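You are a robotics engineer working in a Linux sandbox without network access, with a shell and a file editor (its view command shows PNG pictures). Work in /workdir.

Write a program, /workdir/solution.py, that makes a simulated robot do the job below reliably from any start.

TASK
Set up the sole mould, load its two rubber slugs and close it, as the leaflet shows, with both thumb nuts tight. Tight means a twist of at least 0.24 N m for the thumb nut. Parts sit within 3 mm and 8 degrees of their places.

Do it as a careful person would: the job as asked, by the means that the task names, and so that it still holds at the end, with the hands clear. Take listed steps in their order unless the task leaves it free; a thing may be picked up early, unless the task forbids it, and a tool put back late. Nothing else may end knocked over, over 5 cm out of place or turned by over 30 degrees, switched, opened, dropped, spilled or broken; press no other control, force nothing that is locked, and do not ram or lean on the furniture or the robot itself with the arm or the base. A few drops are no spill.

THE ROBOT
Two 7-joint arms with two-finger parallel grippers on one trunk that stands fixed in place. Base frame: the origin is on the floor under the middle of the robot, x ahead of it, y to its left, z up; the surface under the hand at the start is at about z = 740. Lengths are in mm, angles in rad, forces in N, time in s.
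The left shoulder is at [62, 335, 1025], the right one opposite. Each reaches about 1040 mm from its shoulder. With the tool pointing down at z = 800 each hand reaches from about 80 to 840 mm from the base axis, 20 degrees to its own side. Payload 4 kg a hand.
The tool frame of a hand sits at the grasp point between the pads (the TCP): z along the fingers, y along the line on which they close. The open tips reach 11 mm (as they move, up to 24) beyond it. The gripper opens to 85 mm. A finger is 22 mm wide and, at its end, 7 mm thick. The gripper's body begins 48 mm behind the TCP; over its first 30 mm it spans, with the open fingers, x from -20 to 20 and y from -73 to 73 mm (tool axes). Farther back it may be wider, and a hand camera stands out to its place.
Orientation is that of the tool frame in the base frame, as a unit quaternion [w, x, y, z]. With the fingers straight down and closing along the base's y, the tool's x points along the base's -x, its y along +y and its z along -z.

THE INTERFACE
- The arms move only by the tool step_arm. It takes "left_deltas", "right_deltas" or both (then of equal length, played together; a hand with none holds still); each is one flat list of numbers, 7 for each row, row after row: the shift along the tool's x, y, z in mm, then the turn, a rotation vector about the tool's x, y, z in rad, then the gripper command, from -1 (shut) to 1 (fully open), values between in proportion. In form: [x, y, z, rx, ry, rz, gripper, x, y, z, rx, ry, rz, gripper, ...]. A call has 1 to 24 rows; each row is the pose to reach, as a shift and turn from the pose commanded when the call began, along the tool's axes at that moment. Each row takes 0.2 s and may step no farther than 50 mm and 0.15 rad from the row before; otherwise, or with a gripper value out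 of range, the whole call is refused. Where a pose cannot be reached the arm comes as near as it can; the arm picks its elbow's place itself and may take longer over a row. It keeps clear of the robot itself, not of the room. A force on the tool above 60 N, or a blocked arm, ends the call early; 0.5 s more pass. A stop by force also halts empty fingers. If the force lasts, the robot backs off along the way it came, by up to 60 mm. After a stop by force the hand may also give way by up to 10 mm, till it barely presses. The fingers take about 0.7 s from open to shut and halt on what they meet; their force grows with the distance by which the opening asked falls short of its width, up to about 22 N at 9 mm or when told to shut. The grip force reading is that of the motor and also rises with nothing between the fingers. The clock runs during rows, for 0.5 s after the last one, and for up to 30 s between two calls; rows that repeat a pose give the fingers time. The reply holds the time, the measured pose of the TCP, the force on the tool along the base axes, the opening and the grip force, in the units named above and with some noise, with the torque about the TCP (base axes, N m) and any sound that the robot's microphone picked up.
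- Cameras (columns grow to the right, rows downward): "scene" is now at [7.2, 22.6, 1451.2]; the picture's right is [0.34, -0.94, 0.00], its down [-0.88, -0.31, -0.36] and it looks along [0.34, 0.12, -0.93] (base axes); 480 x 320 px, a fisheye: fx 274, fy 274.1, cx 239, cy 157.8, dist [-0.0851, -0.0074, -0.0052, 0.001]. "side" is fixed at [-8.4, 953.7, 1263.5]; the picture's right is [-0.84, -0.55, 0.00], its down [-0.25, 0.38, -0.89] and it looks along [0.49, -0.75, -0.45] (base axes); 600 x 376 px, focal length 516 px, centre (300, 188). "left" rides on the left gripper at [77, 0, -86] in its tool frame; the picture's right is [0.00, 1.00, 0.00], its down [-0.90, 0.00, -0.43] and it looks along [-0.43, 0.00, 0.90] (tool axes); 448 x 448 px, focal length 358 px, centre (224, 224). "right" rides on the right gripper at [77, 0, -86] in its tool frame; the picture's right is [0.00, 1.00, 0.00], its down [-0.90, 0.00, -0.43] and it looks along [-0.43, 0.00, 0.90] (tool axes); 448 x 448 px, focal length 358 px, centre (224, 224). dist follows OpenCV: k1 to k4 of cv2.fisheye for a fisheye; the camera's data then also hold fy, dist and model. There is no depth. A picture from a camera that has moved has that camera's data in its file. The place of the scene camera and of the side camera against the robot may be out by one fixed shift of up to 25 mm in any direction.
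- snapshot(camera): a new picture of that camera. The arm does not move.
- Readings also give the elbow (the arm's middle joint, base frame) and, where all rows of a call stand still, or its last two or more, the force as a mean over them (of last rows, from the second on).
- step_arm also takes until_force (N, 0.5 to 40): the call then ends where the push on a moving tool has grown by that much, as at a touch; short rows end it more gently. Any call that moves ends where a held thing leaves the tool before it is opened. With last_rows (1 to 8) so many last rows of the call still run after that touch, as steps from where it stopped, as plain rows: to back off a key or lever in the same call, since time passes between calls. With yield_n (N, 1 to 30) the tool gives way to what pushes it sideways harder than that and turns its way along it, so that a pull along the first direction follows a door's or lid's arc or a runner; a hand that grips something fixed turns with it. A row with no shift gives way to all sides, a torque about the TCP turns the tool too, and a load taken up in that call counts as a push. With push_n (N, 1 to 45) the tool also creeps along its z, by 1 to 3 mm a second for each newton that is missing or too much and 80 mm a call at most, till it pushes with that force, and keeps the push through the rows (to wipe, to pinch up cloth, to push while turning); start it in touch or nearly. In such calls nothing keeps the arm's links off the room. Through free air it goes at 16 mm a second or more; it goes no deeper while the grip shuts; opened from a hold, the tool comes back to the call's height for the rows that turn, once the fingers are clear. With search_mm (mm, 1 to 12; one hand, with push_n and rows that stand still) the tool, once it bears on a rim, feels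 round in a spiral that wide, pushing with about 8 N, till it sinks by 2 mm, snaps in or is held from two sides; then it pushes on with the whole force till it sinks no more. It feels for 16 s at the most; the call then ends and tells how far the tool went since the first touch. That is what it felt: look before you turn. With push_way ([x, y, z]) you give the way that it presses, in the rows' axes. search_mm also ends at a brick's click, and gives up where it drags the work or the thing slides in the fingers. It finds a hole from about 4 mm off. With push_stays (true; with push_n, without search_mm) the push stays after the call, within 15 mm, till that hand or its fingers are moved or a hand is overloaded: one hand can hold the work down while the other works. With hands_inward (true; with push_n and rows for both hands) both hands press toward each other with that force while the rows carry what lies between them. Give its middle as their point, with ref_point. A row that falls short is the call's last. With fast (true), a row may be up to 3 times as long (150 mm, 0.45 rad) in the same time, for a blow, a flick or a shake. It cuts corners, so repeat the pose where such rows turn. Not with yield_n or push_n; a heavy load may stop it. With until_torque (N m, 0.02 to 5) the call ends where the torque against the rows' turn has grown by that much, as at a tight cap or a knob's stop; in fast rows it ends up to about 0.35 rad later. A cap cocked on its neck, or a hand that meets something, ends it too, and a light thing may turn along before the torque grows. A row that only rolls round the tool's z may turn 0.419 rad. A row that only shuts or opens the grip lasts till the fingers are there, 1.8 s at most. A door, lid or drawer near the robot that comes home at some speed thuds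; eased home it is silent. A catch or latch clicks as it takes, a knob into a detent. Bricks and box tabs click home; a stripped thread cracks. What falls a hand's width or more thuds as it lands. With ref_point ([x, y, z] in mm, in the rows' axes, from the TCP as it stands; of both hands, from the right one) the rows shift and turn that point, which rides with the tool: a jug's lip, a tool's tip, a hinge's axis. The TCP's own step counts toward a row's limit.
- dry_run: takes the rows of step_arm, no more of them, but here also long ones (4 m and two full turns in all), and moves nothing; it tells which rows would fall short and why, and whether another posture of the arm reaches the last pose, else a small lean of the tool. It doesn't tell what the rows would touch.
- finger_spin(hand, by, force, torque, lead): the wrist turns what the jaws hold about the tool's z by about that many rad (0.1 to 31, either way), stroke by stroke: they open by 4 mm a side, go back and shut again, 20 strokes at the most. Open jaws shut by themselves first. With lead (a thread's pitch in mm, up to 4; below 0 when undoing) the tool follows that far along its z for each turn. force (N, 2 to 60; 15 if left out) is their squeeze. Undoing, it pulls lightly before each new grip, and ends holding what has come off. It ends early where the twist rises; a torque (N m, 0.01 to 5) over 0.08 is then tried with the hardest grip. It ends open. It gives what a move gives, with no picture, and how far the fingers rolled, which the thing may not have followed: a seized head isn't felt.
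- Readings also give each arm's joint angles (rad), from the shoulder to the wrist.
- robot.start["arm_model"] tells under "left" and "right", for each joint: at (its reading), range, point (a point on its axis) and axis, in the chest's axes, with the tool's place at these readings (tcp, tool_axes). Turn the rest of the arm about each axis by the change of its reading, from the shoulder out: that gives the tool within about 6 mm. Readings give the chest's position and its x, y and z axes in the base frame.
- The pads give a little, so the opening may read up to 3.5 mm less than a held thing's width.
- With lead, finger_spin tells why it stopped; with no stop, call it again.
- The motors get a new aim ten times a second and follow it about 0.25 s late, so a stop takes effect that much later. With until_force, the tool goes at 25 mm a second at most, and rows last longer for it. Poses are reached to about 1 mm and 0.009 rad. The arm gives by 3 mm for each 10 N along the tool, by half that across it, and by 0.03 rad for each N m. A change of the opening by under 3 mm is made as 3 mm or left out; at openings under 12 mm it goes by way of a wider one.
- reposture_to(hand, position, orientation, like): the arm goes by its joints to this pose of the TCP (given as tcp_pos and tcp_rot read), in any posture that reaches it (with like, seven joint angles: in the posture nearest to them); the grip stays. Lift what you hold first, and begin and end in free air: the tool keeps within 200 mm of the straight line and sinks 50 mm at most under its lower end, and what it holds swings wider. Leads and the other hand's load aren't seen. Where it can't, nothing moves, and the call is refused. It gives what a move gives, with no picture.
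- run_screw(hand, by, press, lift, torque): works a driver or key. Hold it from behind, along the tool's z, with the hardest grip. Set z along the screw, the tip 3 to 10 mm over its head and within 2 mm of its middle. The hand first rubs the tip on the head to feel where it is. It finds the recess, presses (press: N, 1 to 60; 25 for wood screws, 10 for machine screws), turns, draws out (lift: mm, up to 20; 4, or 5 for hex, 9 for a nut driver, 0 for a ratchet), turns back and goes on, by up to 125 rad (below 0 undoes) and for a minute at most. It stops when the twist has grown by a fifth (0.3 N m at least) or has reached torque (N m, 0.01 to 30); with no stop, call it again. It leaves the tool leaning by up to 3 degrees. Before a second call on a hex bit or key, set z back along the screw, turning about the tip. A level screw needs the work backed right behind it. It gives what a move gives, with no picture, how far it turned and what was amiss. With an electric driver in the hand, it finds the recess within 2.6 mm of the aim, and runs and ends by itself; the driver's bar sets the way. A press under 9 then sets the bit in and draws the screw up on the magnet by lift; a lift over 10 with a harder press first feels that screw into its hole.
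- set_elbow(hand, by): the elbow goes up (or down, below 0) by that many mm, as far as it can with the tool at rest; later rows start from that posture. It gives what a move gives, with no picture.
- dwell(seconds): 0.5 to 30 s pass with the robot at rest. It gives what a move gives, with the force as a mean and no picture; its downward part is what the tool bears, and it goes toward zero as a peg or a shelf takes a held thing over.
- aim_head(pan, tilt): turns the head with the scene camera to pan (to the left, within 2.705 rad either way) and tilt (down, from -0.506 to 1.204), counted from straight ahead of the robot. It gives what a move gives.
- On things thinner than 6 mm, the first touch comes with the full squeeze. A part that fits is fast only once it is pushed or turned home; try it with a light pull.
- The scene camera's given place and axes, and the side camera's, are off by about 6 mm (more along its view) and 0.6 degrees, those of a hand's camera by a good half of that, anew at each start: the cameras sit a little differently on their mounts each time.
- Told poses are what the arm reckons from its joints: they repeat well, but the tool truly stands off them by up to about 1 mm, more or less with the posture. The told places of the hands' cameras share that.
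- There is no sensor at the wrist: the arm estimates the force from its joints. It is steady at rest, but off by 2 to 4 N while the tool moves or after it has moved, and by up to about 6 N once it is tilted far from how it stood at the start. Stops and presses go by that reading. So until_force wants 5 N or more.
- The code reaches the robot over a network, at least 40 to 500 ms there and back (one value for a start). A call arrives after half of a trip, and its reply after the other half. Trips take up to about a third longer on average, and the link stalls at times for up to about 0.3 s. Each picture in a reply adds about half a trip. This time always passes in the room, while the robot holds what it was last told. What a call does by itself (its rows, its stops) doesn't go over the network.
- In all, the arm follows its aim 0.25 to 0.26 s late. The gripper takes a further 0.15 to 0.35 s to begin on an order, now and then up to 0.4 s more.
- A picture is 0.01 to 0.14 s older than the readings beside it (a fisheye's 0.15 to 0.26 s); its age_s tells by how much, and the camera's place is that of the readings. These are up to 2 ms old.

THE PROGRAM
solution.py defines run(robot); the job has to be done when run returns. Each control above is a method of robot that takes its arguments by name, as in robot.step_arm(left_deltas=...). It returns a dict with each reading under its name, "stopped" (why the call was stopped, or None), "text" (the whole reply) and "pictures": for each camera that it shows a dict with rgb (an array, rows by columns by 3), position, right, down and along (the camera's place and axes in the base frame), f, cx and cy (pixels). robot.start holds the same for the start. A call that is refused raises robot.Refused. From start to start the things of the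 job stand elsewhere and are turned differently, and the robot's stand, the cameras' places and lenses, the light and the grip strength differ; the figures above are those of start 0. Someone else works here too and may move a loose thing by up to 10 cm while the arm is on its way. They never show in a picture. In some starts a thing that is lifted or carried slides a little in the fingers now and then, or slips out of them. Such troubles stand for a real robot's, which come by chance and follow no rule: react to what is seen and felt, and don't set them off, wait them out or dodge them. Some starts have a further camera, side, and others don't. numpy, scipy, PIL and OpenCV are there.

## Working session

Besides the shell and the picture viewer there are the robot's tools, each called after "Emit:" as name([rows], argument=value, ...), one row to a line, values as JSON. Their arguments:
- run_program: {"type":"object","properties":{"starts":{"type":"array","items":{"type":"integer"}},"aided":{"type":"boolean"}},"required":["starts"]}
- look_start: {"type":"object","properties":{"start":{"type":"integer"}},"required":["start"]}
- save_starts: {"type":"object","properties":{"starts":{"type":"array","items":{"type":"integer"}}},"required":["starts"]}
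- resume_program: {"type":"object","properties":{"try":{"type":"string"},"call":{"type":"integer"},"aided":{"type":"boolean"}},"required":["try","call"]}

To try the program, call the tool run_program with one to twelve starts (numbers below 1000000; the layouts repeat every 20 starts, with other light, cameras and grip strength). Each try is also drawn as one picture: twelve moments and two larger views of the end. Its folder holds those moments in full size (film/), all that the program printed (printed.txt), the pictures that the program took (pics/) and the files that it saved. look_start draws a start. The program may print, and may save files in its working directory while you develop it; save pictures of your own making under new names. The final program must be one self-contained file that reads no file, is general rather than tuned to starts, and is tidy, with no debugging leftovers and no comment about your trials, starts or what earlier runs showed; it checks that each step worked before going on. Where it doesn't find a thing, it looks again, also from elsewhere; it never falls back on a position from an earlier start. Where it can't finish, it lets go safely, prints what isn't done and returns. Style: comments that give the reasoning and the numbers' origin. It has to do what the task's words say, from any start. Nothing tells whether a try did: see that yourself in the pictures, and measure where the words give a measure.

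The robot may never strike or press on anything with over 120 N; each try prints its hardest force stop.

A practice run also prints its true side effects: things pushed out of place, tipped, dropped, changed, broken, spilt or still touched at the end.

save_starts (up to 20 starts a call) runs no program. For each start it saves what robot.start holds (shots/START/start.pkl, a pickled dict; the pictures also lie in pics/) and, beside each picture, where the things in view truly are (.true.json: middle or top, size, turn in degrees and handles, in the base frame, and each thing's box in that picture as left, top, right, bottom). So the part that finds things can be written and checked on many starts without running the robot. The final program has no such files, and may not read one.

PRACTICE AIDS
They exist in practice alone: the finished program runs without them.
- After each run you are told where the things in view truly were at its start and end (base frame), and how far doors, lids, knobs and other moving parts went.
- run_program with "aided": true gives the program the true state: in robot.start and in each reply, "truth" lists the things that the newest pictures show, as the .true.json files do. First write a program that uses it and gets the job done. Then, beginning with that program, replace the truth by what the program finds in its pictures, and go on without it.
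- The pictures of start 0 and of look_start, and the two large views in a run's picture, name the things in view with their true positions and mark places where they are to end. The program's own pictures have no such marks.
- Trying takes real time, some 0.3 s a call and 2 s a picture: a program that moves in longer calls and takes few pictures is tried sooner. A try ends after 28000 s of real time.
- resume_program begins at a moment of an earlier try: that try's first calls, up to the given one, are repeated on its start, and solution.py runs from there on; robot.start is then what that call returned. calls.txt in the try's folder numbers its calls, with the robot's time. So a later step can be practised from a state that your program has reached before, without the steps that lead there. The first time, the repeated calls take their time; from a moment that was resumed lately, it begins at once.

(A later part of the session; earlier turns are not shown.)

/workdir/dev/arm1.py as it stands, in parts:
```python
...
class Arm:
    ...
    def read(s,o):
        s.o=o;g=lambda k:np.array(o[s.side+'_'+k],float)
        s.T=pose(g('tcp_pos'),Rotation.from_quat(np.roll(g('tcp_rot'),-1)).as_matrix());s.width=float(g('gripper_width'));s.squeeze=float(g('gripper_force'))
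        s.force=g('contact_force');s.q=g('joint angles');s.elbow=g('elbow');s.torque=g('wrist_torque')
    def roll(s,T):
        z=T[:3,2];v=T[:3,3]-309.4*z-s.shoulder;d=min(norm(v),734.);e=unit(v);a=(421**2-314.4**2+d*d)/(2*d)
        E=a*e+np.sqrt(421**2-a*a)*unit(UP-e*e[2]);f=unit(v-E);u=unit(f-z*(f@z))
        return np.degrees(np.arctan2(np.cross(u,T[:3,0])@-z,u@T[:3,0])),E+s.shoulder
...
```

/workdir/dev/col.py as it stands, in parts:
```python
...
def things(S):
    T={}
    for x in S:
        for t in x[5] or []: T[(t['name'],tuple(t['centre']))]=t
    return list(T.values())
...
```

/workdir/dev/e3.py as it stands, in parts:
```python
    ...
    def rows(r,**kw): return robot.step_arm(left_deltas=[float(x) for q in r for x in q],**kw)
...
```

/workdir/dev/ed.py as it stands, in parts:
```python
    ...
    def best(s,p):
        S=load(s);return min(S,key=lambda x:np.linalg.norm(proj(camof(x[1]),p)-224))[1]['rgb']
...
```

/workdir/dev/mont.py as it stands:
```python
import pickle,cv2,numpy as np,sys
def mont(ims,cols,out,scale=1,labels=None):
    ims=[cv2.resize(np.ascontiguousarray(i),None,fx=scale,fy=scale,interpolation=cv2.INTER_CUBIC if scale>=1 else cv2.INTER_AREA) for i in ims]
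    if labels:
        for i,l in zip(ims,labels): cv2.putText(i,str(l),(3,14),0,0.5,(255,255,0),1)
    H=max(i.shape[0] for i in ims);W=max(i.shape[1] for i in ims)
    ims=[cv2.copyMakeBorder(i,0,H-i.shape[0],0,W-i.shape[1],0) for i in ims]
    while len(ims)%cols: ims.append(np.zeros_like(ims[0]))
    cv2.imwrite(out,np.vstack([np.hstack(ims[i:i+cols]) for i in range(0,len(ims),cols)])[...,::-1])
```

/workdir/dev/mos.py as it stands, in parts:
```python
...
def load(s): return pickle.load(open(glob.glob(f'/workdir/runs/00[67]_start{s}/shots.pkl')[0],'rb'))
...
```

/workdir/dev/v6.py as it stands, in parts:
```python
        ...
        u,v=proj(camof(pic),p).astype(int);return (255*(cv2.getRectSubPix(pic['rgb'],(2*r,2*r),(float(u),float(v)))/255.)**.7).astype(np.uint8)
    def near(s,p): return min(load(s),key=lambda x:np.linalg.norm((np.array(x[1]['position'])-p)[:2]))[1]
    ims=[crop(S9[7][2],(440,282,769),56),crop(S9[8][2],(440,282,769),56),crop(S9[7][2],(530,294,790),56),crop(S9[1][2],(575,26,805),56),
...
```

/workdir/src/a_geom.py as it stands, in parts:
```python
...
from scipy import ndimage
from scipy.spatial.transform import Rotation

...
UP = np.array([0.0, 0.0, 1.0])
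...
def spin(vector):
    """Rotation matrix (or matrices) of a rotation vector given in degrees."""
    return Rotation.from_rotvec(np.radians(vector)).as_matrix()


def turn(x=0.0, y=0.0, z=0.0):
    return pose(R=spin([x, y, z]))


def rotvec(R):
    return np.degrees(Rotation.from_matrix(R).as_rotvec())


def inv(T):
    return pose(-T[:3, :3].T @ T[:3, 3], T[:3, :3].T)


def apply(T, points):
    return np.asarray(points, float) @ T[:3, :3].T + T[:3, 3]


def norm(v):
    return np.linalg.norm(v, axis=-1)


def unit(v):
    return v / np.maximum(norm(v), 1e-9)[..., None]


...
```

View /workdir/pics/a.png

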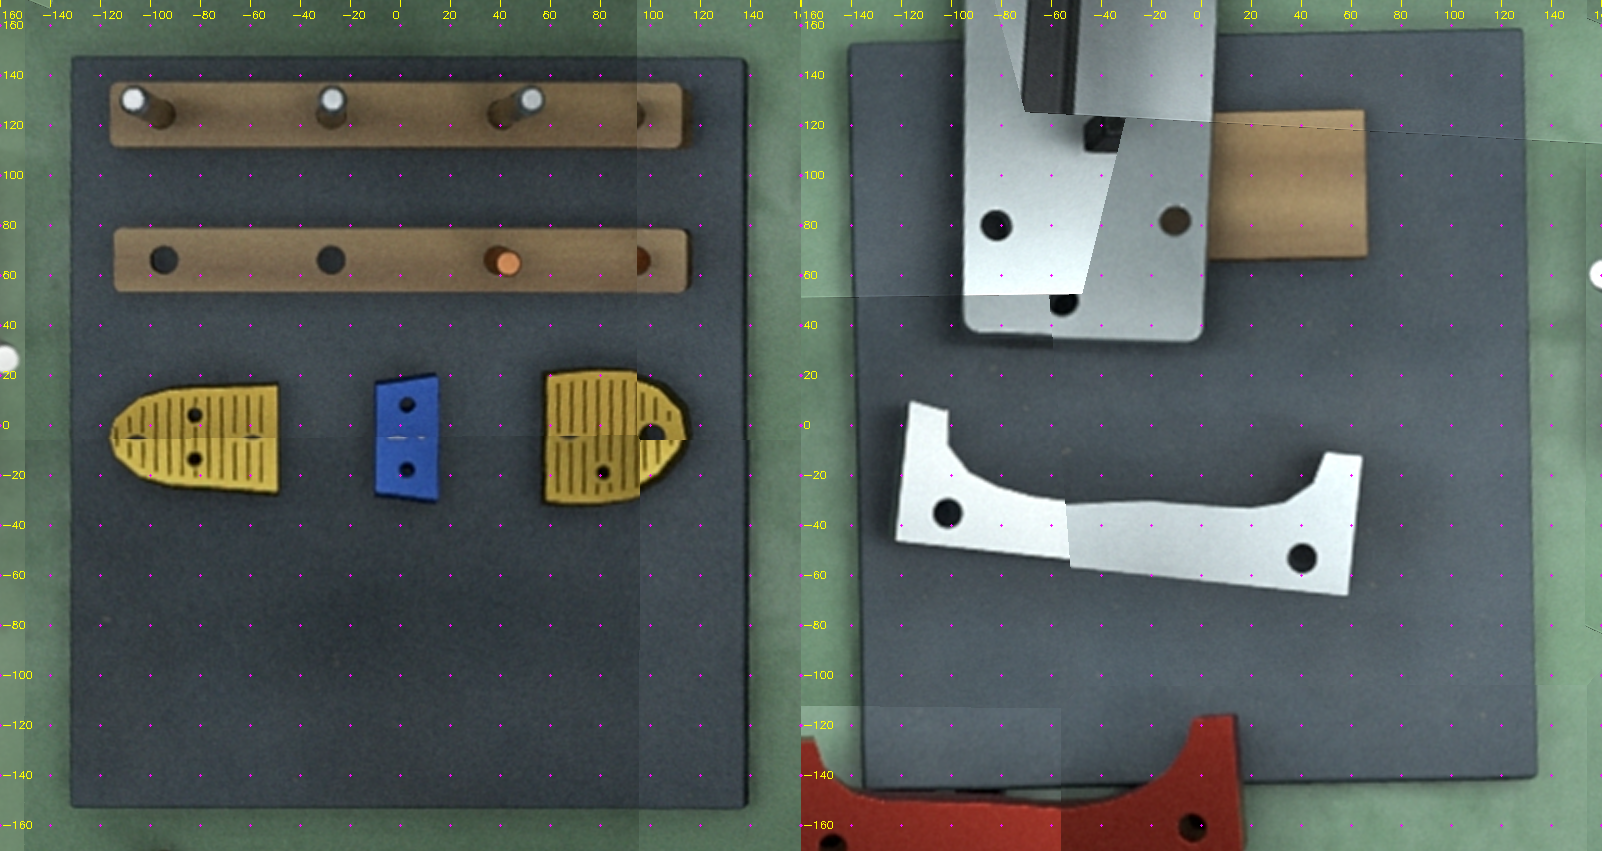

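View /workdir/pics/b.png

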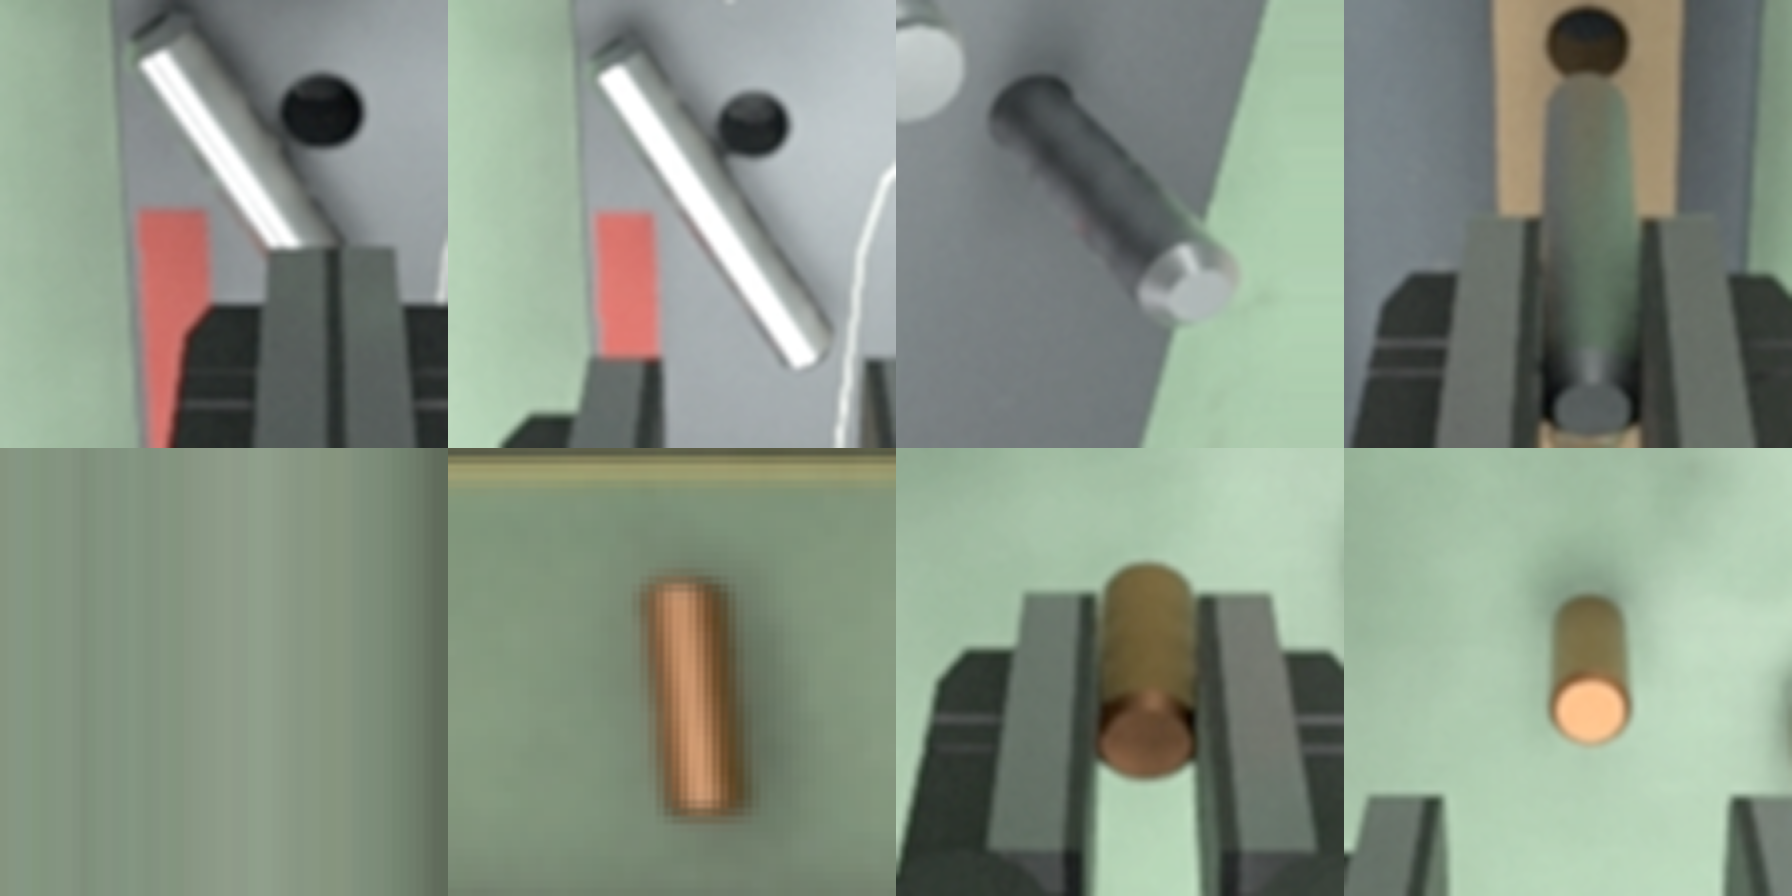

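```bash
cd /workdir
cat > src/b_shapes.py <<'E'


# ----------------------------------------------------------------------------
# Models of the things. One model serves three ends: its edges are matched to
# the pictures, its skin is tested for colour, and its solids tell what it
# hides from a camera and what the hand must keep clear of.
# ----------------------------------------------------------------------------
class Solid:
    """The convex hull of some corners."""

    def __init__(self, corners):
        self.corners = np.asarray(corners, float)
        self.planes = np.unique(ConvexHull(self.corners).equations.round(5), axis=0)

    def span(self, points, ways, grow=0.0):
        """The s at which the rays points + s * ways enter and leave (enter > leave: a miss)."""
        room = grow - points @ self.planes[:, :3].T - self.planes[:, 3]
        rate = ways @ self.planes[:, :3].T + 1e-9
        s = room / rate
        return np.where(rate < 0, s, -np.inf).max(-1), np.where(rate > 0, s, np.inf).min(-1)


def at_height(outline, z):
    return np.c_[outline, np.full(len(outline), z)]


def circle(radius, x=0.0, y=0.0, n=16):
    a = np.arange(n) * 2 * np.pi / n
    return np.c_[x + radius * np.cos(a), y + radius * np.sin(a)]


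def oblong(length, width, corner=0.0, x=0.0, y=0.0):
    signs = np.array([(1, 1), (-1, 1), (-1, -1), (1, -1)])
    if not corner:
        return signs * (length / 2, width / 2) + (x, y)
    arc = circle(corner, n=12)
    return np.vstack([arc[np.arange(3 * i, 3 * i + 4) % 12] + sign * (length / 2 - corner, width / 2 - corner)
                      for i, sign in enumerate(signs)]) + (x, y)


def block(xs, ys, zs):
    return Solid(list(itertools.product(xs, ys, zs)))


def dots(outline, step):
    """Points and directions along a closed outline, about step apart."""
    legs = np.roll(outline, -1, axis=0) - outline
    ends = np.cumsum(norm(legs))
    n = int(ends[-1] / step)
    s = (np.arange(n) + 0.5) * ends[-1] / n
    leg = np.searchsorted(ends, s)
    ways = unit(legs)[leg]
    return outline[leg] + legs[leg] - ways * (ends[leg] - s)[:, None], ways


class Shape:
    """Built up of slabs and turned pieces; outlines run anticlockwise.

    A row of edges holds a point, the edge's direction, the normals of its two
    faces, and a radius if it stands for the outline of a barrel, whose place
    depends on the view. A row of skin holds a point and its normal.
    """

    def __init__(self, name, colour, step, repeats=360):
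        self.name, self.colour, self.step = name, colour, step
        self.repeats = repeats  # it looks the same after this turn about z; 0 if round
        self.edges, self.skin, self.solids = np.zeros((0, 13)), np.zeros((0, 6)), []

    def add_edges(self, points, ways, one, other, radius=0.0):
        columns = np.broadcast_arrays(points, ways, one, other)
        self.edges = np.vstack([self.edges, np.column_stack([*columns, np.full(len(points), radius)])])

    def add_skin(self, points, normals):
        self.skin = np.vstack([self.skin, np.hstack(np.broadcast_arrays(points, normals))])

    def mark(self, outline, z, face=1, step=None):
        """The rim of a hole, or a painted line, on a face that looks up (1) or down (-1)."""
        points, ways = dots(outline, step or self.step)
        self.add_edges(at_height(points, z), at_height(ways, 0), face * UP, face * UP)
        return self

    def cover(self, outline, z, face=1, holes=()):
        step = 0.8 * self.step
        grid = itertools.product(*[np.arange(a + step / 2, b, step) for a, b in zip(outline.min(0), outline.max(0))])
        points = [p for p in grid if cv2.pointPolygonTest(outline.astype(np.float32), p, True) > 1.2
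                  and all(np.hypot(p[0] - x, p[1] - y) > d / 2 + 1.2 for x, y, d in holes)]
        self.add_skin(at_height(points, z), face * UP)
        return self

    def slab(self, outline, z0, z1, holes=(), coloured=True, cuts=()):
        """An upright prism with through holes (x, y, diameter), convex between the x of its cuts."""
        outline = np.array(outline, float)
        points, ways = dots(outline, self.step)
        outward = at_height(ways[:, ::-1] * (1, -1), 0)
        for z, face in ((z0, -1), (z1, 1)):
            self.add_edges(at_height(points, z), at_height(ways, 0), face * UP, outward)
            for x, y, d in holes:
                self.mark(circle(d / 2, x, y, 32), z, face, d / 5)
            if coloured:
                self.cover(outline, z, face, holes)
        if coloured:
            self.add_skin(at_height(points, (z0 + z1) / 2), outward)
        fine = np.vstack([outline, dots(outline, 1.0)[0]]) if cuts else outline
        for a, b in zip((-np.inf, *cuts), (*cuts, np.inf)):
            piece = fine[(fine[:, 0] > a - 1) & (fine[:, 0] < b + 1)].astype(np.float32)
            piece = cv2.approxPolyDP(cv2.convexHull(piece), 0.5, True)[:, 0]
            self.solids.append(Solid(np.vstack([at_height(piece, z0), at_height(piece, z1)])))
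        return self

    def turned(self, profile, x=0.0, y=0.0, bore=0.0, coloured=True):
        """A round piece from its profile of (radius, z), foot first."""
        profile = np.array(profile, float)
        rays = at_height(circle(1, n=int(np.clip(2 * np.pi * profile[:, 0].max() / self.step, 8, 32))), 0)
        axis = np.array([x, y, 0.0])
        legs = unit(np.diff(profile, axis=0))
        normals = [-UP] + [rays * dz - UP * dr for dr, dz in legs] + [UP]
        for i, (r, z) in enumerate(profile):
            self.add_edges(axis + rays * r + UP * z, np.cross(UP, rays), normals[i], normals[i + 1])
        for (r, z0), (r1, z1) in zip(profile, profile[1:]):
            if r == r1:
                line = axis + UP * np.linspace(z0, z1, int((z1 - z0) / self.step) + 3)[1:-1, None]
                self.add_edges(line, UP, UP, -UP, r)
                self.add_edges(line, -UP, UP, -UP, r)
                for point in line[::2] if coloured else ():
                    self.add_skin(point + rays * r, rays)
        for (r, z), face in ((profile[0], -1), (profile[-1], 1)):
            holes = [(x, y, bore)] if bore else []
            if bore:
                self.mark(circle(bore / 2, x, y, 32), z, face, bore / 6)
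            if coloured:
                self.cover(circle(r, x, y), z, face, holes)
        self.solids.append(Solid(np.vstack([at_height(circle(r, x, y, 12), z) for r, z in profile])))
        return self

    def centred(self):
        """Move the origin to the middle; origin keeps where that lay in the drawing."""
        corners = np.vstack([solid.corners for solid in self.solids])
        self.origin = (corners.min(0) + corners.max(0)) / 2
        self.corners = corners - self.origin
        self.size = np.ptp(corners, axis=0)
        self.radius = norm(self.corners).max()
        self.edges[:, :3] -= self.origin
        self.skin[:, :3] -= self.origin
        self.solids = [Solid(solid.corners - self.origin) for solid in self.solids]
        return self

    def depth(self, T):
        """How far below its middle the thing reaches in this pose."""
        return -(self.corners @ T[2, :3]).min()


# All sizes were measured in hand-camera pictures of the parts. They are drawn
# in the mould's axes: x towards TOE, y away from the red stripe, z up from
# the top of the base.
GUIDE_HOLES = [(-74, 40), (74, 40), (-74, -40), (74, -40)]
CORE_HOLES = [(-22, 0), (21, 0), (-66, 0), (65, 5)]
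DOWELS = [(-44, -13), (-44, 13), (0, -17), (0, 17), (34, -18), (52, 16)]
STUDS = [(-106, 0), (106, 0)]
RACK_HOLES = [(x, 0) for x in (-96, -32, 32, 96)]


def bores(places, diameter):
    return [(x, y, diameter) for x, y in places]


def base_shape():
    shape = Shape("base", "stripe", 7).slab(oblong(244, 132, 6), -24, 0, bores(GUIDE_HOLES, 10.4), False)
    stripe = oblong(121, 10, y=-60)
    shape.mark(stripe, 0).cover(stripe, 0)
    for x, y in DOWELS:
        shape.turned([(2.5, 0), (2.5, 6), (1.75, 7)], x, y, coloured=False)
    for x, y in STUDS:
        shape.turned([(4.7, 0), (4.7, 59), (4, 60)], x, y, coloured=False)
    return shape.centred()


def lid_shape():
    shape = Shape("lid", "silver", 7, 180).slab(oblong(240, 104, 6), 0, 8, bores(GUIDE_HOLES + STUDS, 11.8))
    shape.slab(oblong(90, 16), 31, 44, coloured=False)
    shape.solids += [block((x - 6, x + 6), (-8, 8), (8, 31)) for x in (-39, 39)]
    return shape.centred()


BASE = base_shape()
MAT = Shape("mat", "mat", 14, 180).slab(oblong(270, 300), 0, 9).centred()
CORE_RACK = Shape("core pin rack", "wood", 6, 180).slab(oblong(226, 26, 3), 0, 8, bores(RACK_HOLES, 11)).centred()
GUIDE_RACK = Shape("guide pin rack", "wood", 6, 180).slab(oblong(226, 26, 3), 0, 16, bores(RACK_HOLES, 11)).centred()

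INSERT = Shape("size insert", "blue", 3).slab(
    [(11.8, 27.6), (-11.8, 24), (-11.8, -25.2), (11.8, -28.2)], 0, 10, bores(DOWELS[2:4], 6)).centred()
HEEL = Shape("heel plate", "brass", 4).slab(
    [(-12.5, 24.3), (-53.2, 22.4), (-65.2, 19), (-74.3, 11.5), (-77.5, 0), (-74.3, -11.5), (-65.3, -19.1),
     (-53.2, -22.5), (-32, -23.5), (-12.5, -25.2)],
    0, 10, bores(DOWELS[:2], 6) + bores(CORE_HOLES[0::2], 11)).centred()
TOE = Shape("toe plate", "brass", 4).slab(
    [(12.4, 28.2), (12.4, -28.8), (19.5, -29.5), (32.2, -29.6), (44, -28), (55.9, -24.1), (65.9, -18.2),
     (73.8, -8.8), (77.8, 2.9), (75.6, 14.1), (67, 23.2), (55, 27.2), (43, 29.4), (32, 29.8), (22, 29.2)],
    0, 10, bores(DOWELS[4:], 6) + bores(CORE_HOLES[1::2], 11)).centred()
SILVER = Shape("silver half", "silver", 6).slab(
    [(92, 52), (-92, 52), (-92, 0.6), (-78.5, 0.6), (-75, 12.2), (-65.8, 20.4), (-53.4, 24.1), (-36.1, 25),
     (-16.4, 25.2), (13.6, 29.6), (32.6, 31.2), (43.6, 30.9), (55.2, 28.8), (67.8, 24.2), (76.5, 14.9),
     (78.5, 2.4), (92, 0.5)], 0, 26, bores(GUIDE_HOLES[:2], 11), cuts=(-74, -54, 0, 55, 75)).centred()
RED = Shape("red half", "red", 6).slab(
    [(-92, -52), (92, -52), (92, -0.4), (78, -0.4), (74.4, -9.1), (66, -18.9), (56.2, -24.8), (43.6, -28.8),
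     (31.1, -30.4), (15, -30), (-11.9, -26.9), (-32.8, -25.9), (-54.4, -23.6), (-66, -20.1), (-75, -12.3),
     (-78.5, -0.4), (-92, -0.4)], 0, 26, bores(GUIDE_HOLES[2:], 11), cuts=(-74, -54, 0, 50, 72)).centred()
LID = lid_shape()
CORE_PIN = Shape("core pin", "copper", 2, 0).turned([(4, 0), (5, 1), (5, 24), (4, 25)]).centred()
GUIDE_PIN = Shape("guide pin", "steel", 2.5, 0).turned([(4, 0), (5, 1), (5, 55), (3.3, 58)]).centred()
SLUG = Shape("slug", "rubber", 3, 0).turned([(13.5, 0), (13.5, 14)]).centred()
COLLAR = Shape("collar", "black", 3, 0).turned([(12, 0), (12, 10)], bore=12).centred()
NUT = Shape("thumb nut", "brass", 3, 0).turned([(10, 0), (15, 6), (15, 16)], bore=10).centred()
E
cat > src/c_vision.py <<'E'


# ----------------------------------------------------------------------------
# Matching models to hand-camera pictures
# ----------------------------------------------------------------------------
TABLE = 740.0

# A material's colour is a stretch in the plane of log(red / green) and
# log(blue / green), after the table's green has been brought to TABLE_GREEN:
# its two ends, its width, and the range of its green level. Metals run from
# pale in a highlight to deep in the shade.
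TABLE_GREEN = (-0.24, -0.205, 140)
COLOURS = {
    "stripe": ((0.7, -0.08), (1.0, -0.1), 0.12, (15, 200)),
    "red": ((0.7, -0.2), (1.3, -0.3), 0.15, (8, 200)),
    "blue": ((-0.35, 0.45), (-0.7, 0.9), 0.15, (10, 220)),
    "brass": ((0.08, -0.5), (0.24, -1.2), 0.10, (20, 400)),
    "copper": ((0.27, -0.33), (0.65, -0.85), 0.07, (25, 400)),
    "wood": ((0.15, -0.24), (0.20, -0.36), 0.05, (40, 240)),
    "rubber": ((0.09, -0.09), (0.17, -0.18), 0.04, (50, 240)),
    "silver": ((-0.07, -0.01), (0.0, 0.01), 0.035, (70, 400)),
    "black": ((-0.04, 0.0), (0.0, 0.03), 0.03, (15, 110)),
    "mat": ((-0.13, 0.09), (-0.10, 0.06), 0.04, (30, 150)),
    "steel": ((-0.12, -0.08), (0.0, 0.03), 0.05, (30, 400)),
    "table": ((-0.27, -0.25), (-0.18, -0.15), 0.05, (40, 240)),
}
BINS = 8  # edges are sorted by direction, 22.5 degrees to a bin


def tip(width):
    """How far the fingertips stand beyond the TCP: each swings on a 57 mm link."""
    return 24.3 - 57 + np.sqrt(57 ** 2 - ((width - 12) / 2) ** 2)


def finger_solids(width):
    """Pads, their backs and the links, in tool axes, measured in pictures of the hand."""
    y, z = width / 2, tip(width)
    solids = []
    for side in (-1, 1):
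        links = [(y, z - 37.5), (y + 16, z - 37.5), (y + 33, z - 44), (68, -90), (6, -80)]
        solids += [block((-11, 11), (side * y, side * (y + 7.5)), (z - 37.5, z)),
                   block((-7.5, 7.5), (side * (y + 7.5), side * (y + 14)), (z - 37.5, z - 6)),
                   Solid([(x, side * b, c) for b, c in links for x in ((-15, 15) if c > z - 40 else (-20, 20))])]
    return solids


def dot(a, b):
    return np.einsum("...i,...i->...", a, b)


def colour_gains(images):
    """Gains that bring the table, the one large green thing in view, to its standard colour."""
    pixels = np.vstack([image[::4, ::4].reshape(-1, 3) for image in images]).astype(float) + 1
    red, green, blue = pixels[(pixels[:, 1] > 1.1 * pixels[:, [0, 2]].max(1)) & (pixels[:, 1] > 50)].T
    standard = np.exp([TABLE_GREEN[0], 0, TABLE_GREEN[1]]) * TABLE_GREEN[2]
    return standard / np.median(green) / (np.median(red / green), 1, np.median(blue / green))


class View:
    """One picture of a hand camera. Its hand holds the camera's mount error and colour gains."""

    def __init__(self, picture, hand):
        axes = Rotation.from_matrix(np.transpose([picture["right"], picture["down"], picture["along"]]))
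        self.told = pose(picture["position"], axes.as_matrix())
        self.hand, self.tool, self.width = hand, hand.pose.copy(), hand.width
        self.image, self.f = np.asarray(picture["rgb"]), picture["f"]
        self.centre = np.array([picture["cx"], picture["cy"]]) - 0.5
        self.limit = np.array(self.image.shape[1::-1]) - 1
        self.colours = {}
        self.find_edges()
        self.clear()

    @property
    def pose(self):
        return self.told @ self.hand.mount

    def find_edges(self):
        """Thin colour edges to a fraction of a pixel and, by direction, the nearest one to each pixel."""
        image = cv2.GaussianBlur(self.image.astype(np.float32), (0, 0), 0.7)
        gx, gy = cv2.Scharr(image, -1, 1, 0) / 32, cv2.Scharr(image, -1, 0, 1) / 32
        xx, yy, xy = dot(gx, gx), dot(gy, gy), 2 * dot(gx, gy)
        strength = np.sqrt((xx + yy + np.hypot(xx - yy, xy)) / 2)
        a, b = cv2.GaussianBlur(xx - yy, (0, 0), 1), cv2.GaussianBlur(xy, (0, 0), 1)
        steady, angle = np.sqrt(np.hypot(a, b)), np.arctan2(b, a) / 2
        v, u = np.indices(strength.shape, np.float32)
        nx, ny = np.cos(angle), np.sin(angle)
        far_back, back, ahead, far_ahead = [cv2.remap(strength, u + s * nx, v + s * ny, cv2.INTER_LINEAR)
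                                            for s in (-2.5, -1, 1, 2.5)]
        # The median is the grain. The rim of a soft shadow is a ramp, not a ridge.
        floor = 1.8 * np.median(steady) + 0.012 * image.mean(2)
        on = (strength > back) & (strength >= ahead) & (steady > floor)
        on &= strength - np.minimum(far_back, far_ahead) > 0.7 * floor
        _, labels, stats, _ = cv2.connectedComponentsWithStats(on.astype(np.uint8))
        on &= stats[labels, cv2.CC_STAT_AREA] >= 4
        s = (ahead - back) / (2 * np.maximum(2 * strength - back - ahead, 1e-6))
        exact = np.dstack([u + s * nx, v + s * ny])
        self.nearest = np.full((BINS, *on.shape, 2), 127, np.int8)  # the way there, in 1/8 px
        for i in range(BINS):
            chosen = on & (np.cos(2 * (angle - i * np.pi / BINS)) > np.cos(2 * np.pi / BINS))
            if chosen.any():
                _, labels = cv2.distanceTransformWithLabels((~chosen).astype(np.uint8), cv2.DIST_L2, 5,
                                                            labelType=cv2.DIST_LABEL_PIXEL)
                way = exact[chosen][labels - 1] - np.dstack([u, v])
                self.nearest[i] = np.clip(np.round(8 * way), -127, 127)

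    def colour(self, name):
        """How well each pixel fits a material, from 0 to 1."""
        if name not in self.colours:
            one, other, width, (dark, bright) = COLOURS[name]
            image = cv2.GaussianBlur(self.image.astype(np.float32), (0, 0), 1.2) * self.hand.gains
            logs = np.log(image + 6)
            off, stretch = logs[..., ::2] - logs[..., 1:2] - one, np.subtract(other, one)
            off -= np.clip(off @ stretch / (stretch @ stretch), 0, 1)[..., None] * stretch
            fits = np.exp(-dot(off, off) / (2 * width ** 2)) * (image[..., 1] > dark) * (image[..., 1] < bright)
            self.colours[name] = fits.astype(np.float16)
        return self.colours[name]

    def clear(self):
        """Forget all that was drawn into the view but the fingers."""
        self.depth = np.full(self.image.shape[:2], 5000, np.float32)
        self.draw(finger_solids(self.width), self.tool, 1.0)

    def draw(self, solids, T, grow=0.0):
        """Enter solids in the depth map, which tells what is hidden behind them."""
        M = inv(T) @ self.pose
        for solid in solids:
            corners = apply(inv(M), solid.corners)
            pixels = corners[:, :2] / np.maximum(corners[:, 2:], 1) * self.f + self.centre
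            u0, v0 = np.clip(pixels.min(0) - 4, 0, self.limit).astype(int)
            u1, v1 = np.clip(pixels.max(0) + 4, 0, self.limit).astype(int)
            if u0 < u1 and v0 < v1 and corners[:, 2].max() > 1:
                v, u = np.mgrid[v0:v1 + 1:2, u0:u1 + 1:2] + 0.5
                rays = np.dstack([(np.dstack([u, v]) - self.centre) / self.f, np.ones(u.shape)])
                enter, leave = solid.span(M[:3, 3], rays @ M[:3, :3].T, grow)
                hits = np.where((enter < leave) & (enter > 0), enter, 5000).repeat(2, 0).repeat(2, 1)
                window = self.depth[v0:v1 + 1, u0:u1 + 1]
                np.minimum(window, hits[:window.shape[0], :window.shape[1]], out=window)

    def pixels(self, points):
        """For points in the camera's axes: place in the picture, nearest pixel, and whether in sight."""
        exact = points[..., :2] / np.maximum(points[..., 2:], 1) * self.f + self.centre
        whole = np.clip(np.rint(exact), 0, self.limit).astype(int)
        u, v = whole[..., 0], whole[..., 1]
        seen = (u > 2) & (v > 2) & (u < self.limit[0] - 2) & (v < self.limit[1] - 2) & (points[..., 2] > 30)
        return exact, whole, seen & (self.depth[v, u] > points[..., 2] - 3)

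    def sees(self, points):
        return self.pixels(apply(inv(self.pose), points))[2]

    def match(self, edges, poses):
        """Compare model edges with the picture's, for many poses at once.

        For each pose and edge: whether it is in sight, the distance to the
        nearest edge of the same direction and the part of it across the edge
        (pixels), the point, and how the edge moves in the picture as that
        point moves (camera axes).
        """
        M = inv(self.pose) @ poses
        turned = M[:, :3, :3].transpose(0, 2, 1)
        points, ways = edges[:, :3] @ turned + M[:, None, :3, 3], edges[:, 3:6] @ turned
        eye = -(turned @ M[:, :3, 3:])[..., 0]
        facing = ((eye @ edges[:, 6:9].T > dot(edges[:, :3], edges[:, 6:9]))
                  | (eye @ edges[:, 9:12].T > dot(edges[:, :3], edges[:, 9:12])))
        across = np.cross(points, ways)
        barrel = edges[:, 12] > 0
        if barrel.any():
            # The line of sight grazes a barrel a little short of its widest.
            radius, aside, way = edges[barrel, 12:], across[:, barrel], ways[:, barrel]
            near = np.minimum(radius / np.maximum(norm(aside), 1e-6)[..., None], 1)
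            points[:, barrel] += radius * (unit(aside) * np.sqrt(1 - near ** 2) + np.cross(unit(aside), way) * near)
            across[:, barrel] = np.cross(points[:, barrel], way)
            facing[:, barrel] = near[..., 0] < 0.3
        across /= np.maximum(norm(across[..., :2]), 1e-6)[..., None]
        exact, whole, seen = self.pixels(points)
        bins = np.rint(np.arctan2(across[..., 1], across[..., 0]) * BINS / np.pi).astype(int) % BINS
        way = self.nearest[bins, whole[..., 1], whole[..., 0]] / 8 + whole - exact
        miss = dot(way, across[..., :2])
        distance = np.sqrt(miss ** 2 + 0.3 * np.maximum(dot(way, way) - miss ** 2 - 0.5, 0))
        return facing & seen, distance, miss, points, across * self.f / np.maximum(points[..., 2:], 1)

    def tint(self, shape, skin, poses):
        """Summed colour fit and count of the skin points that face upwards and are in sight.

        Metal sides mirror the green table, so only upper faces show a part's own colour.
        """
        M = inv(self.pose) @ poses
        turned = M[:, :3, :3].transpose(0, 2, 1)
        points = skin[:, :3] @ turned + M[:, None, :3, 3]
        _, whole, seen = self.pixels(points)
        seen &= (poses[:, 2, :3] @ skin[:, 3:].T > 0.7) & (dot(skin[:, 3:] @ turned, unit(points)) < -0.3)
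        return (self.colour(shape.colour)[whole[..., 1], whole[..., 0]] * seen).sum(1, dtype=float), seen.sum(1)


def unhidden(shape, T, view):
    """The edges that the thing does not hide from this view by itself."""
    edges = shape.edges
    ways = apply(inv(T), view.pose[:3, 3]) - edges[:, :3]
    free = np.ones(len(edges), bool)
    for solid in shape.solids:
        enter, leave = solid.span(edges[:, :3], unit(ways), -0.6)
        free &= (enter > leave) | (leave < 3) | ((edges[:, 12] > 0) & (enter < 0))
    return edges[free]


def agreement(distance, scale):
    return 1 / (1 + (distance / scale) ** 2) ** 2


def pull(view, edges, poses, scale):
    """One view's share of a least-squares step.

    Returns weights, misses, and their slopes against a move of the thing
    (base axes, about its middle) and against a move of the camera (its axes).
    """
    seen, distance, miss, points, slope = view.match(edges, poses)
    # Neighbouring edge points share their errors: a view counts as some 40 readings.
    weight = seen * agreement(distance, scale) / scale ** 2 * 40 / np.maximum(seen.sum(1, keepdims=True), 40)
    middle = apply(inv(view.pose), poses[:, None, :3, 3])
    to_base = view.pose[:3, :3].T
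    moved = np.concatenate([slope @ to_base, np.radians(np.cross(points - middle, slope)) @ to_base], -1)
    return weight, miss, moved, points, slope


def stepped(poses, steps):
    out = poses.copy()
    out[:, :3, 3] += steps[:, :3]
    out[:, :3, :3] = spin(steps[:, 3:]) @ poses[:, :3, :3]
    return out


def offsets(poses, others):
    return np.hstack([poses[:, :3, 3] - others[:, :3, 3],
                      rotvec(poses[:, :3, :3] @ others[:, :3, :3].transpose(0, 2, 1))])


def stiffness(give, axes=np.eye(3)):
    """The weight of what is known beforehand: give is its spread in x, y, z and about them."""
    frame = np.kron(np.eye(2), axes)
    return frame @ np.diag(1 / np.square(give, dtype=float)) @ frame.T


def fit(views, edges, poses, known, scales, anchors=None):
    """Draw poses onto the pictures' edges, reaching less far (in pixels) at each step."""
    anchors = poses if anchors is None else anchors
    for scale in scales:
        lhs, rhs = known, offsets(anchors, poses) @ known
        for view, some in zip(views, edges):
            weight, miss, moved, _, _ = pull(view, some, poses, scale)
            weighted = (moved * weight[..., None]).transpose(0, 2, 1)
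            lhs, rhs = lhs + weighted @ moved, rhs + (weighted @ miss[..., None])[..., 0]
        poses = stepped(poses, np.linalg.solve(lhs, rhs[..., None])[..., 0])
    return poses


def rate(shape, views, edges, skin, poses, scale):
    """Share of a thing's edges that the pictures show, and share of its skin with the right colour."""
    hits = count = tinted = area = 0
    for view, some in zip(views, edges):
        seen, distance = view.match(some, poses)[:2]
        hits, count = hits + (seen * agreement(distance, scale)).sum(1), count + seen.sum(1)
        a, b = view.tint(shape, skin, poses)
        tinted, area = tinted + a, area + b
    return hits / np.maximum(count, 0.2 * len(edges[0]) + 1), tinted / np.maximum(area, 1)


def thinned(rows, n):
    return rows[RANDOM.permutation(len(rows))[:n]]


def scatter(T, n, spread, axes=np.eye(3)):
    """T itself and n - 1 random poses round it."""
    steps = (RANDOM.normal(size=(n, 6)) * spread) @ np.kron(np.eye(2), axes).T
    steps[0] = 0
    return stepped(np.repeat(T[None], n, axis=0), steps)


def best_of(shape, views, seeds, known, anchors=None, scale=1.8):
    """Let many guesses settle on a sample of the edges, and keep the best."""
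    edges, skin = [thinned(shape.edges, 160)] * len(views), thinned(shape.skin, 150)
    poses = fit(views, edges, seeds, known, (8, 6, 4, 3, 2, 2), anchors)
    outline, tint = rate(shape, views, edges, skin, poses, scale)
    return poses[np.argmax(outline * (0.3 + tint))]


def refine(shape, views, T, known, anchor=None, scale=1.8):
    """The exact pose near T, with the ratings of its outline and its colour."""
    edges = [unhidden(shape, T, view) for view in views]
    poses = fit(views, edges, T[None], known, np.array([1.7, 1.1, 0.8, 0.6, 0.6]) * scale,
                None if anchor is None else anchor[None])
    outline, tint = rate(shape, views, edges, shape.skin, poses, scale)
    return poses[0], outline[0], tint[0]


RANDOM = np.random.default_rng(0)
E
sed -i 's/^from scipy.spatial.transform import Rotation/from scipy.spatial import ConvexHull\nfrom scipy.spatial.transform import Rotation/' src/a_geom.py
cat > dev/lib.py <<'E'
import glob,pickle,time,sys
sys.path.insert(0,'/workdir/dev')
for f in sorted(glob.glob('/workdir/src/*.py')): exec(compile(open(f).read(),f,'exec'))
from mont import mont
np.set_printoptions(suppress=True,linewidth=200,precision=2)
class FakeHand:
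    def __init__(s,side): s.side=side;s.mount=np.eye(4);s.gains=np.ones(3,np.float32);s.width=85
def quatpose(p,q): return pose(p,Rotation.from_quat(np.roll(q,-1)).as_matrix())
def survey(n):
    S=pickle.load(open(glob.glob(f'/workdir/runs/00[67]_start{n}/shots.pkl')[0],'rb'))
    H={k:FakeHand(k) for k in('left','right')};V=[];T={}
    for k in H: H[k].gains=colour_gains([x[1]['rgb'] for x in S if x[0]==k])
    for x in S:
        H[x[0]].pose=quatpose(x[2],x[3]);V.append(View(x[1],H[x[0]]))
        for t in x[5] or []: T[(t['name'],tuple(t['centre']))]=t
    return H,V,list(T.values())
def overlay(view,items,s=1,gamma=0.8):
    im=cv2.resize((255*(view.image/255.)**gamma).astype(np.uint8),None,fx=s,fy=s,interpolation=cv2.INTER_CUBIC)
    for shape,T in items:
        seen,d,miss,P,_=view.match(unhidden(shape,T,view),T[None]);uv=view.pixels(P)[0][0]
        for p,k,dd in zip(uv,seen[0],d[0]):
            if k: cv2.circle(im,tuple(np.round((p+.5)*s-.5).astype(int)),0 if s<2 else 1,(255,0,255) if dd>1.2 else (0,255,255),-1)
    return im
def crop(view,items,centre,r,out=300,gamma=0.8):
    c=apply(inv(view.pose),centre);uv=view.pixels(c[None])[0][0];rp=r*view.f/c[2];s=out/(2*rp)
    A=np.array([[s,0,out/2-s*uv[0]],[0,s,out/2-s*uv[1]]]);im=cv2.warpAffine((255*(view.image/255.)**gamma).astype(np.uint8),A,(out,out),flags=cv2.INTER_CUBIC)
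    for shape,T in items:
        seen,d,miss,P,_=view.match(unhidden(shape,T,view),T[None]);q=view.pixels(P)[0][0]*s+A[:,2]
        for p,k,dd in zip(q,seen[0],d[0]):
            if k: cv2.circle(im,tuple(np.round(p).astype(int)),1,(255,0,255) if dd>1.2 else (0,255,255),-1)
    return im
E
cd dev && cat > t1.py <<'E'
exec(open('lib.py').read())
t=time.time();H,V,T=survey(3);print(time.time()-t)
for s in (BASE,MAT,CORE_RACK,INSERT,HEEL,TOE,SILVER,LID,CORE_PIN,GUIDE_PIN,SLUG,COLLAR,NUT): print(s.name,len(s.edges),len(s.skin),len(s.solids),s.origin,s.size)
g=sorted([t['centre'] for t in T if t['name']=='guide pin'],key=lambda c:-c[1])[0]
B=pose((g[0]-84.5,g[1]+194,764))@turn(z=-90)@pose(BASE.origin)
vs=[v for v in V if v.sees(B[None,:3,3])[0] and v.hand.side=='left'];print(len(vs))
t=time.time();P=best_of(BASE,vs,scatter(B,40,(5,5,3,1,1,3)),stiffness((20,20,10,5,5,20)));print(time.time()-t)
t=time.time();P,a,b=refine(BASE,vs,P,stiffness((20,20,10,5,5,20)));print(time.time()-t,P,B,a,b)
mont([overlay(v,[(BASE,P)],2) for v in vs[:2]]+[np.dstack([np.clip(vs[0].depth,0,255).astype(np.uint8)//2+vs[0].image[...,1]//2]*3)],3,'../pics/a.png')
E
python3 t1.py
```

```text
1.0430619716644287
base 607 42 9 [ 0.  0. 18.] [244. 132.  84.]
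mat 162 1377 1 [0.  0.  4.5] [270. 300.   9.]
core pin rack 286 499 1 [0. 0. 4.] [226.  26.   8.]
size insert 160 344 1 [ 0.  -0.3  5. ] [23.6 55.8 10. ]
heel plate 220 458 1 [-45.    -0.45   5.  ] [65.  49.5 10. ]
toe plate 228 580 1 [45.1  0.1  5. ] [65.4 59.4 10. ]
silver half 226 459 6 [ 0.   26.25 13.  ] [184.   51.5  26. ]
lid 432 1580 4 [ 0.  0. 22.] [240. 104.  44.]
core pin 84 108 1 [ 0.   0.  12.5] [10. 10. 25.]
guide pin 92 139 1 [ 0.  0. 29.] [10. 10. 58.]
slug 66 242 1 [0. 0. 7.] [27. 27. 14.]
collar 94 106 1 [0. 0. 5.] [24. 24. 10.]
thumb nut 137 163 1 [0. 0. 8.] [30. 30. 16.]
2
0.08192753791809082
0.008084774017333984 [[ -0.     1.     0.   486.25]
 [ -1.    -0.     0.    71.05]
 [  0.    -0.     1.   781.89]
 [  0.     0.     0.     1.  ]] [[  0.    1.    0.  490.5]
 [ -1.    0.    0.   70. ]
 [  0.    0.    1.  782. ]
 [  0.    0.    0.    1. ]] 0.7698531151125992 0.9809384889240507
```

View /workdir/pics/a.png

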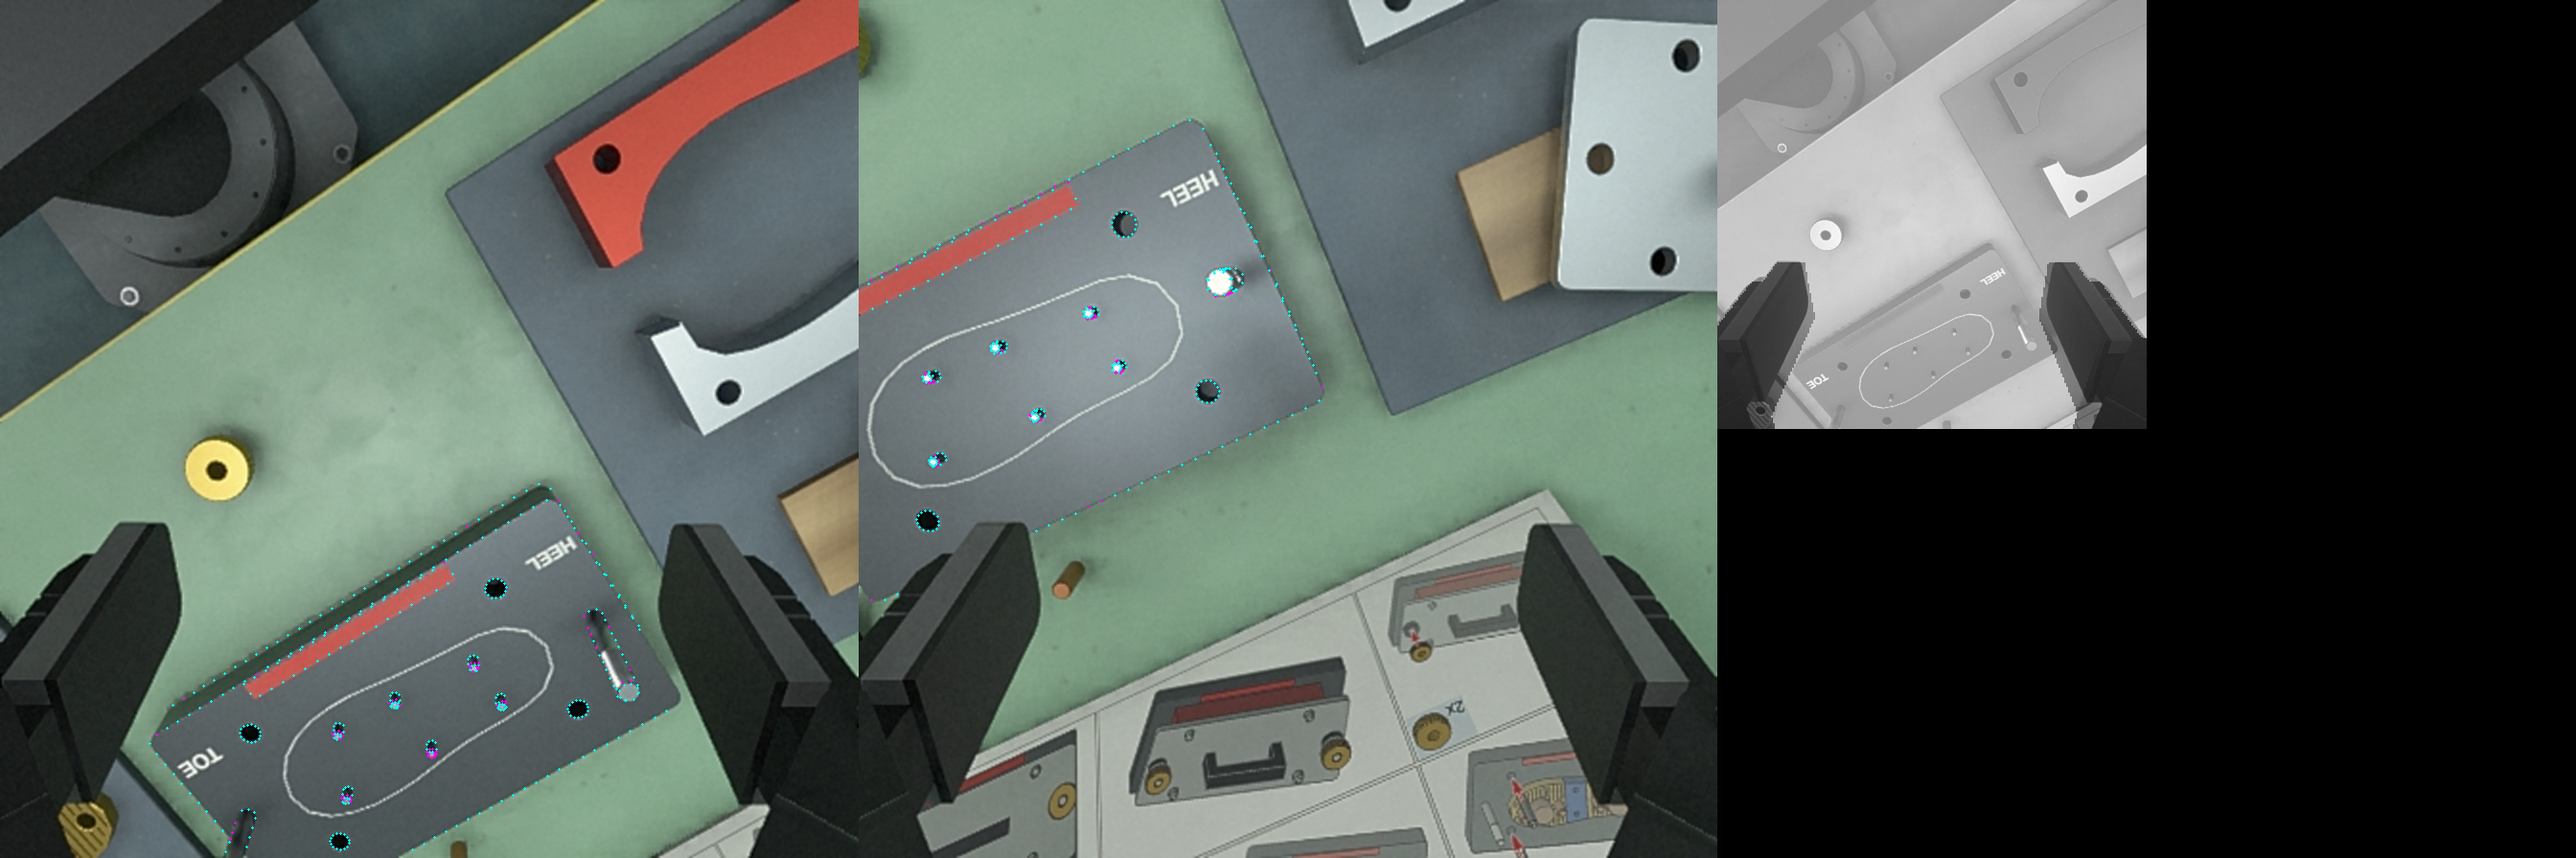

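```bash
cd /workdir/dev && cat > t2.py <<'E'
exec(open('lib.py').read())
H,V,T=survey(1)
vs=[v for v in V if v.pose[0,3]>580 and -100<v.pose[1,3]<450]
for v in vs: print(v.pose[:3,3])
st=pickle.load(open('../shots/0/start.pkl','rb'))
mont([v.image for v in vs]+[st['pictures']['side']['rgb']],2,'../pics/a.png',1.3)
E
python3 t2.py
```

```text
[ 599.1  201.2 1069.8]
[ 598.9  412.2 1069.9]
[ 599.8  -40.5 1070.2]
```

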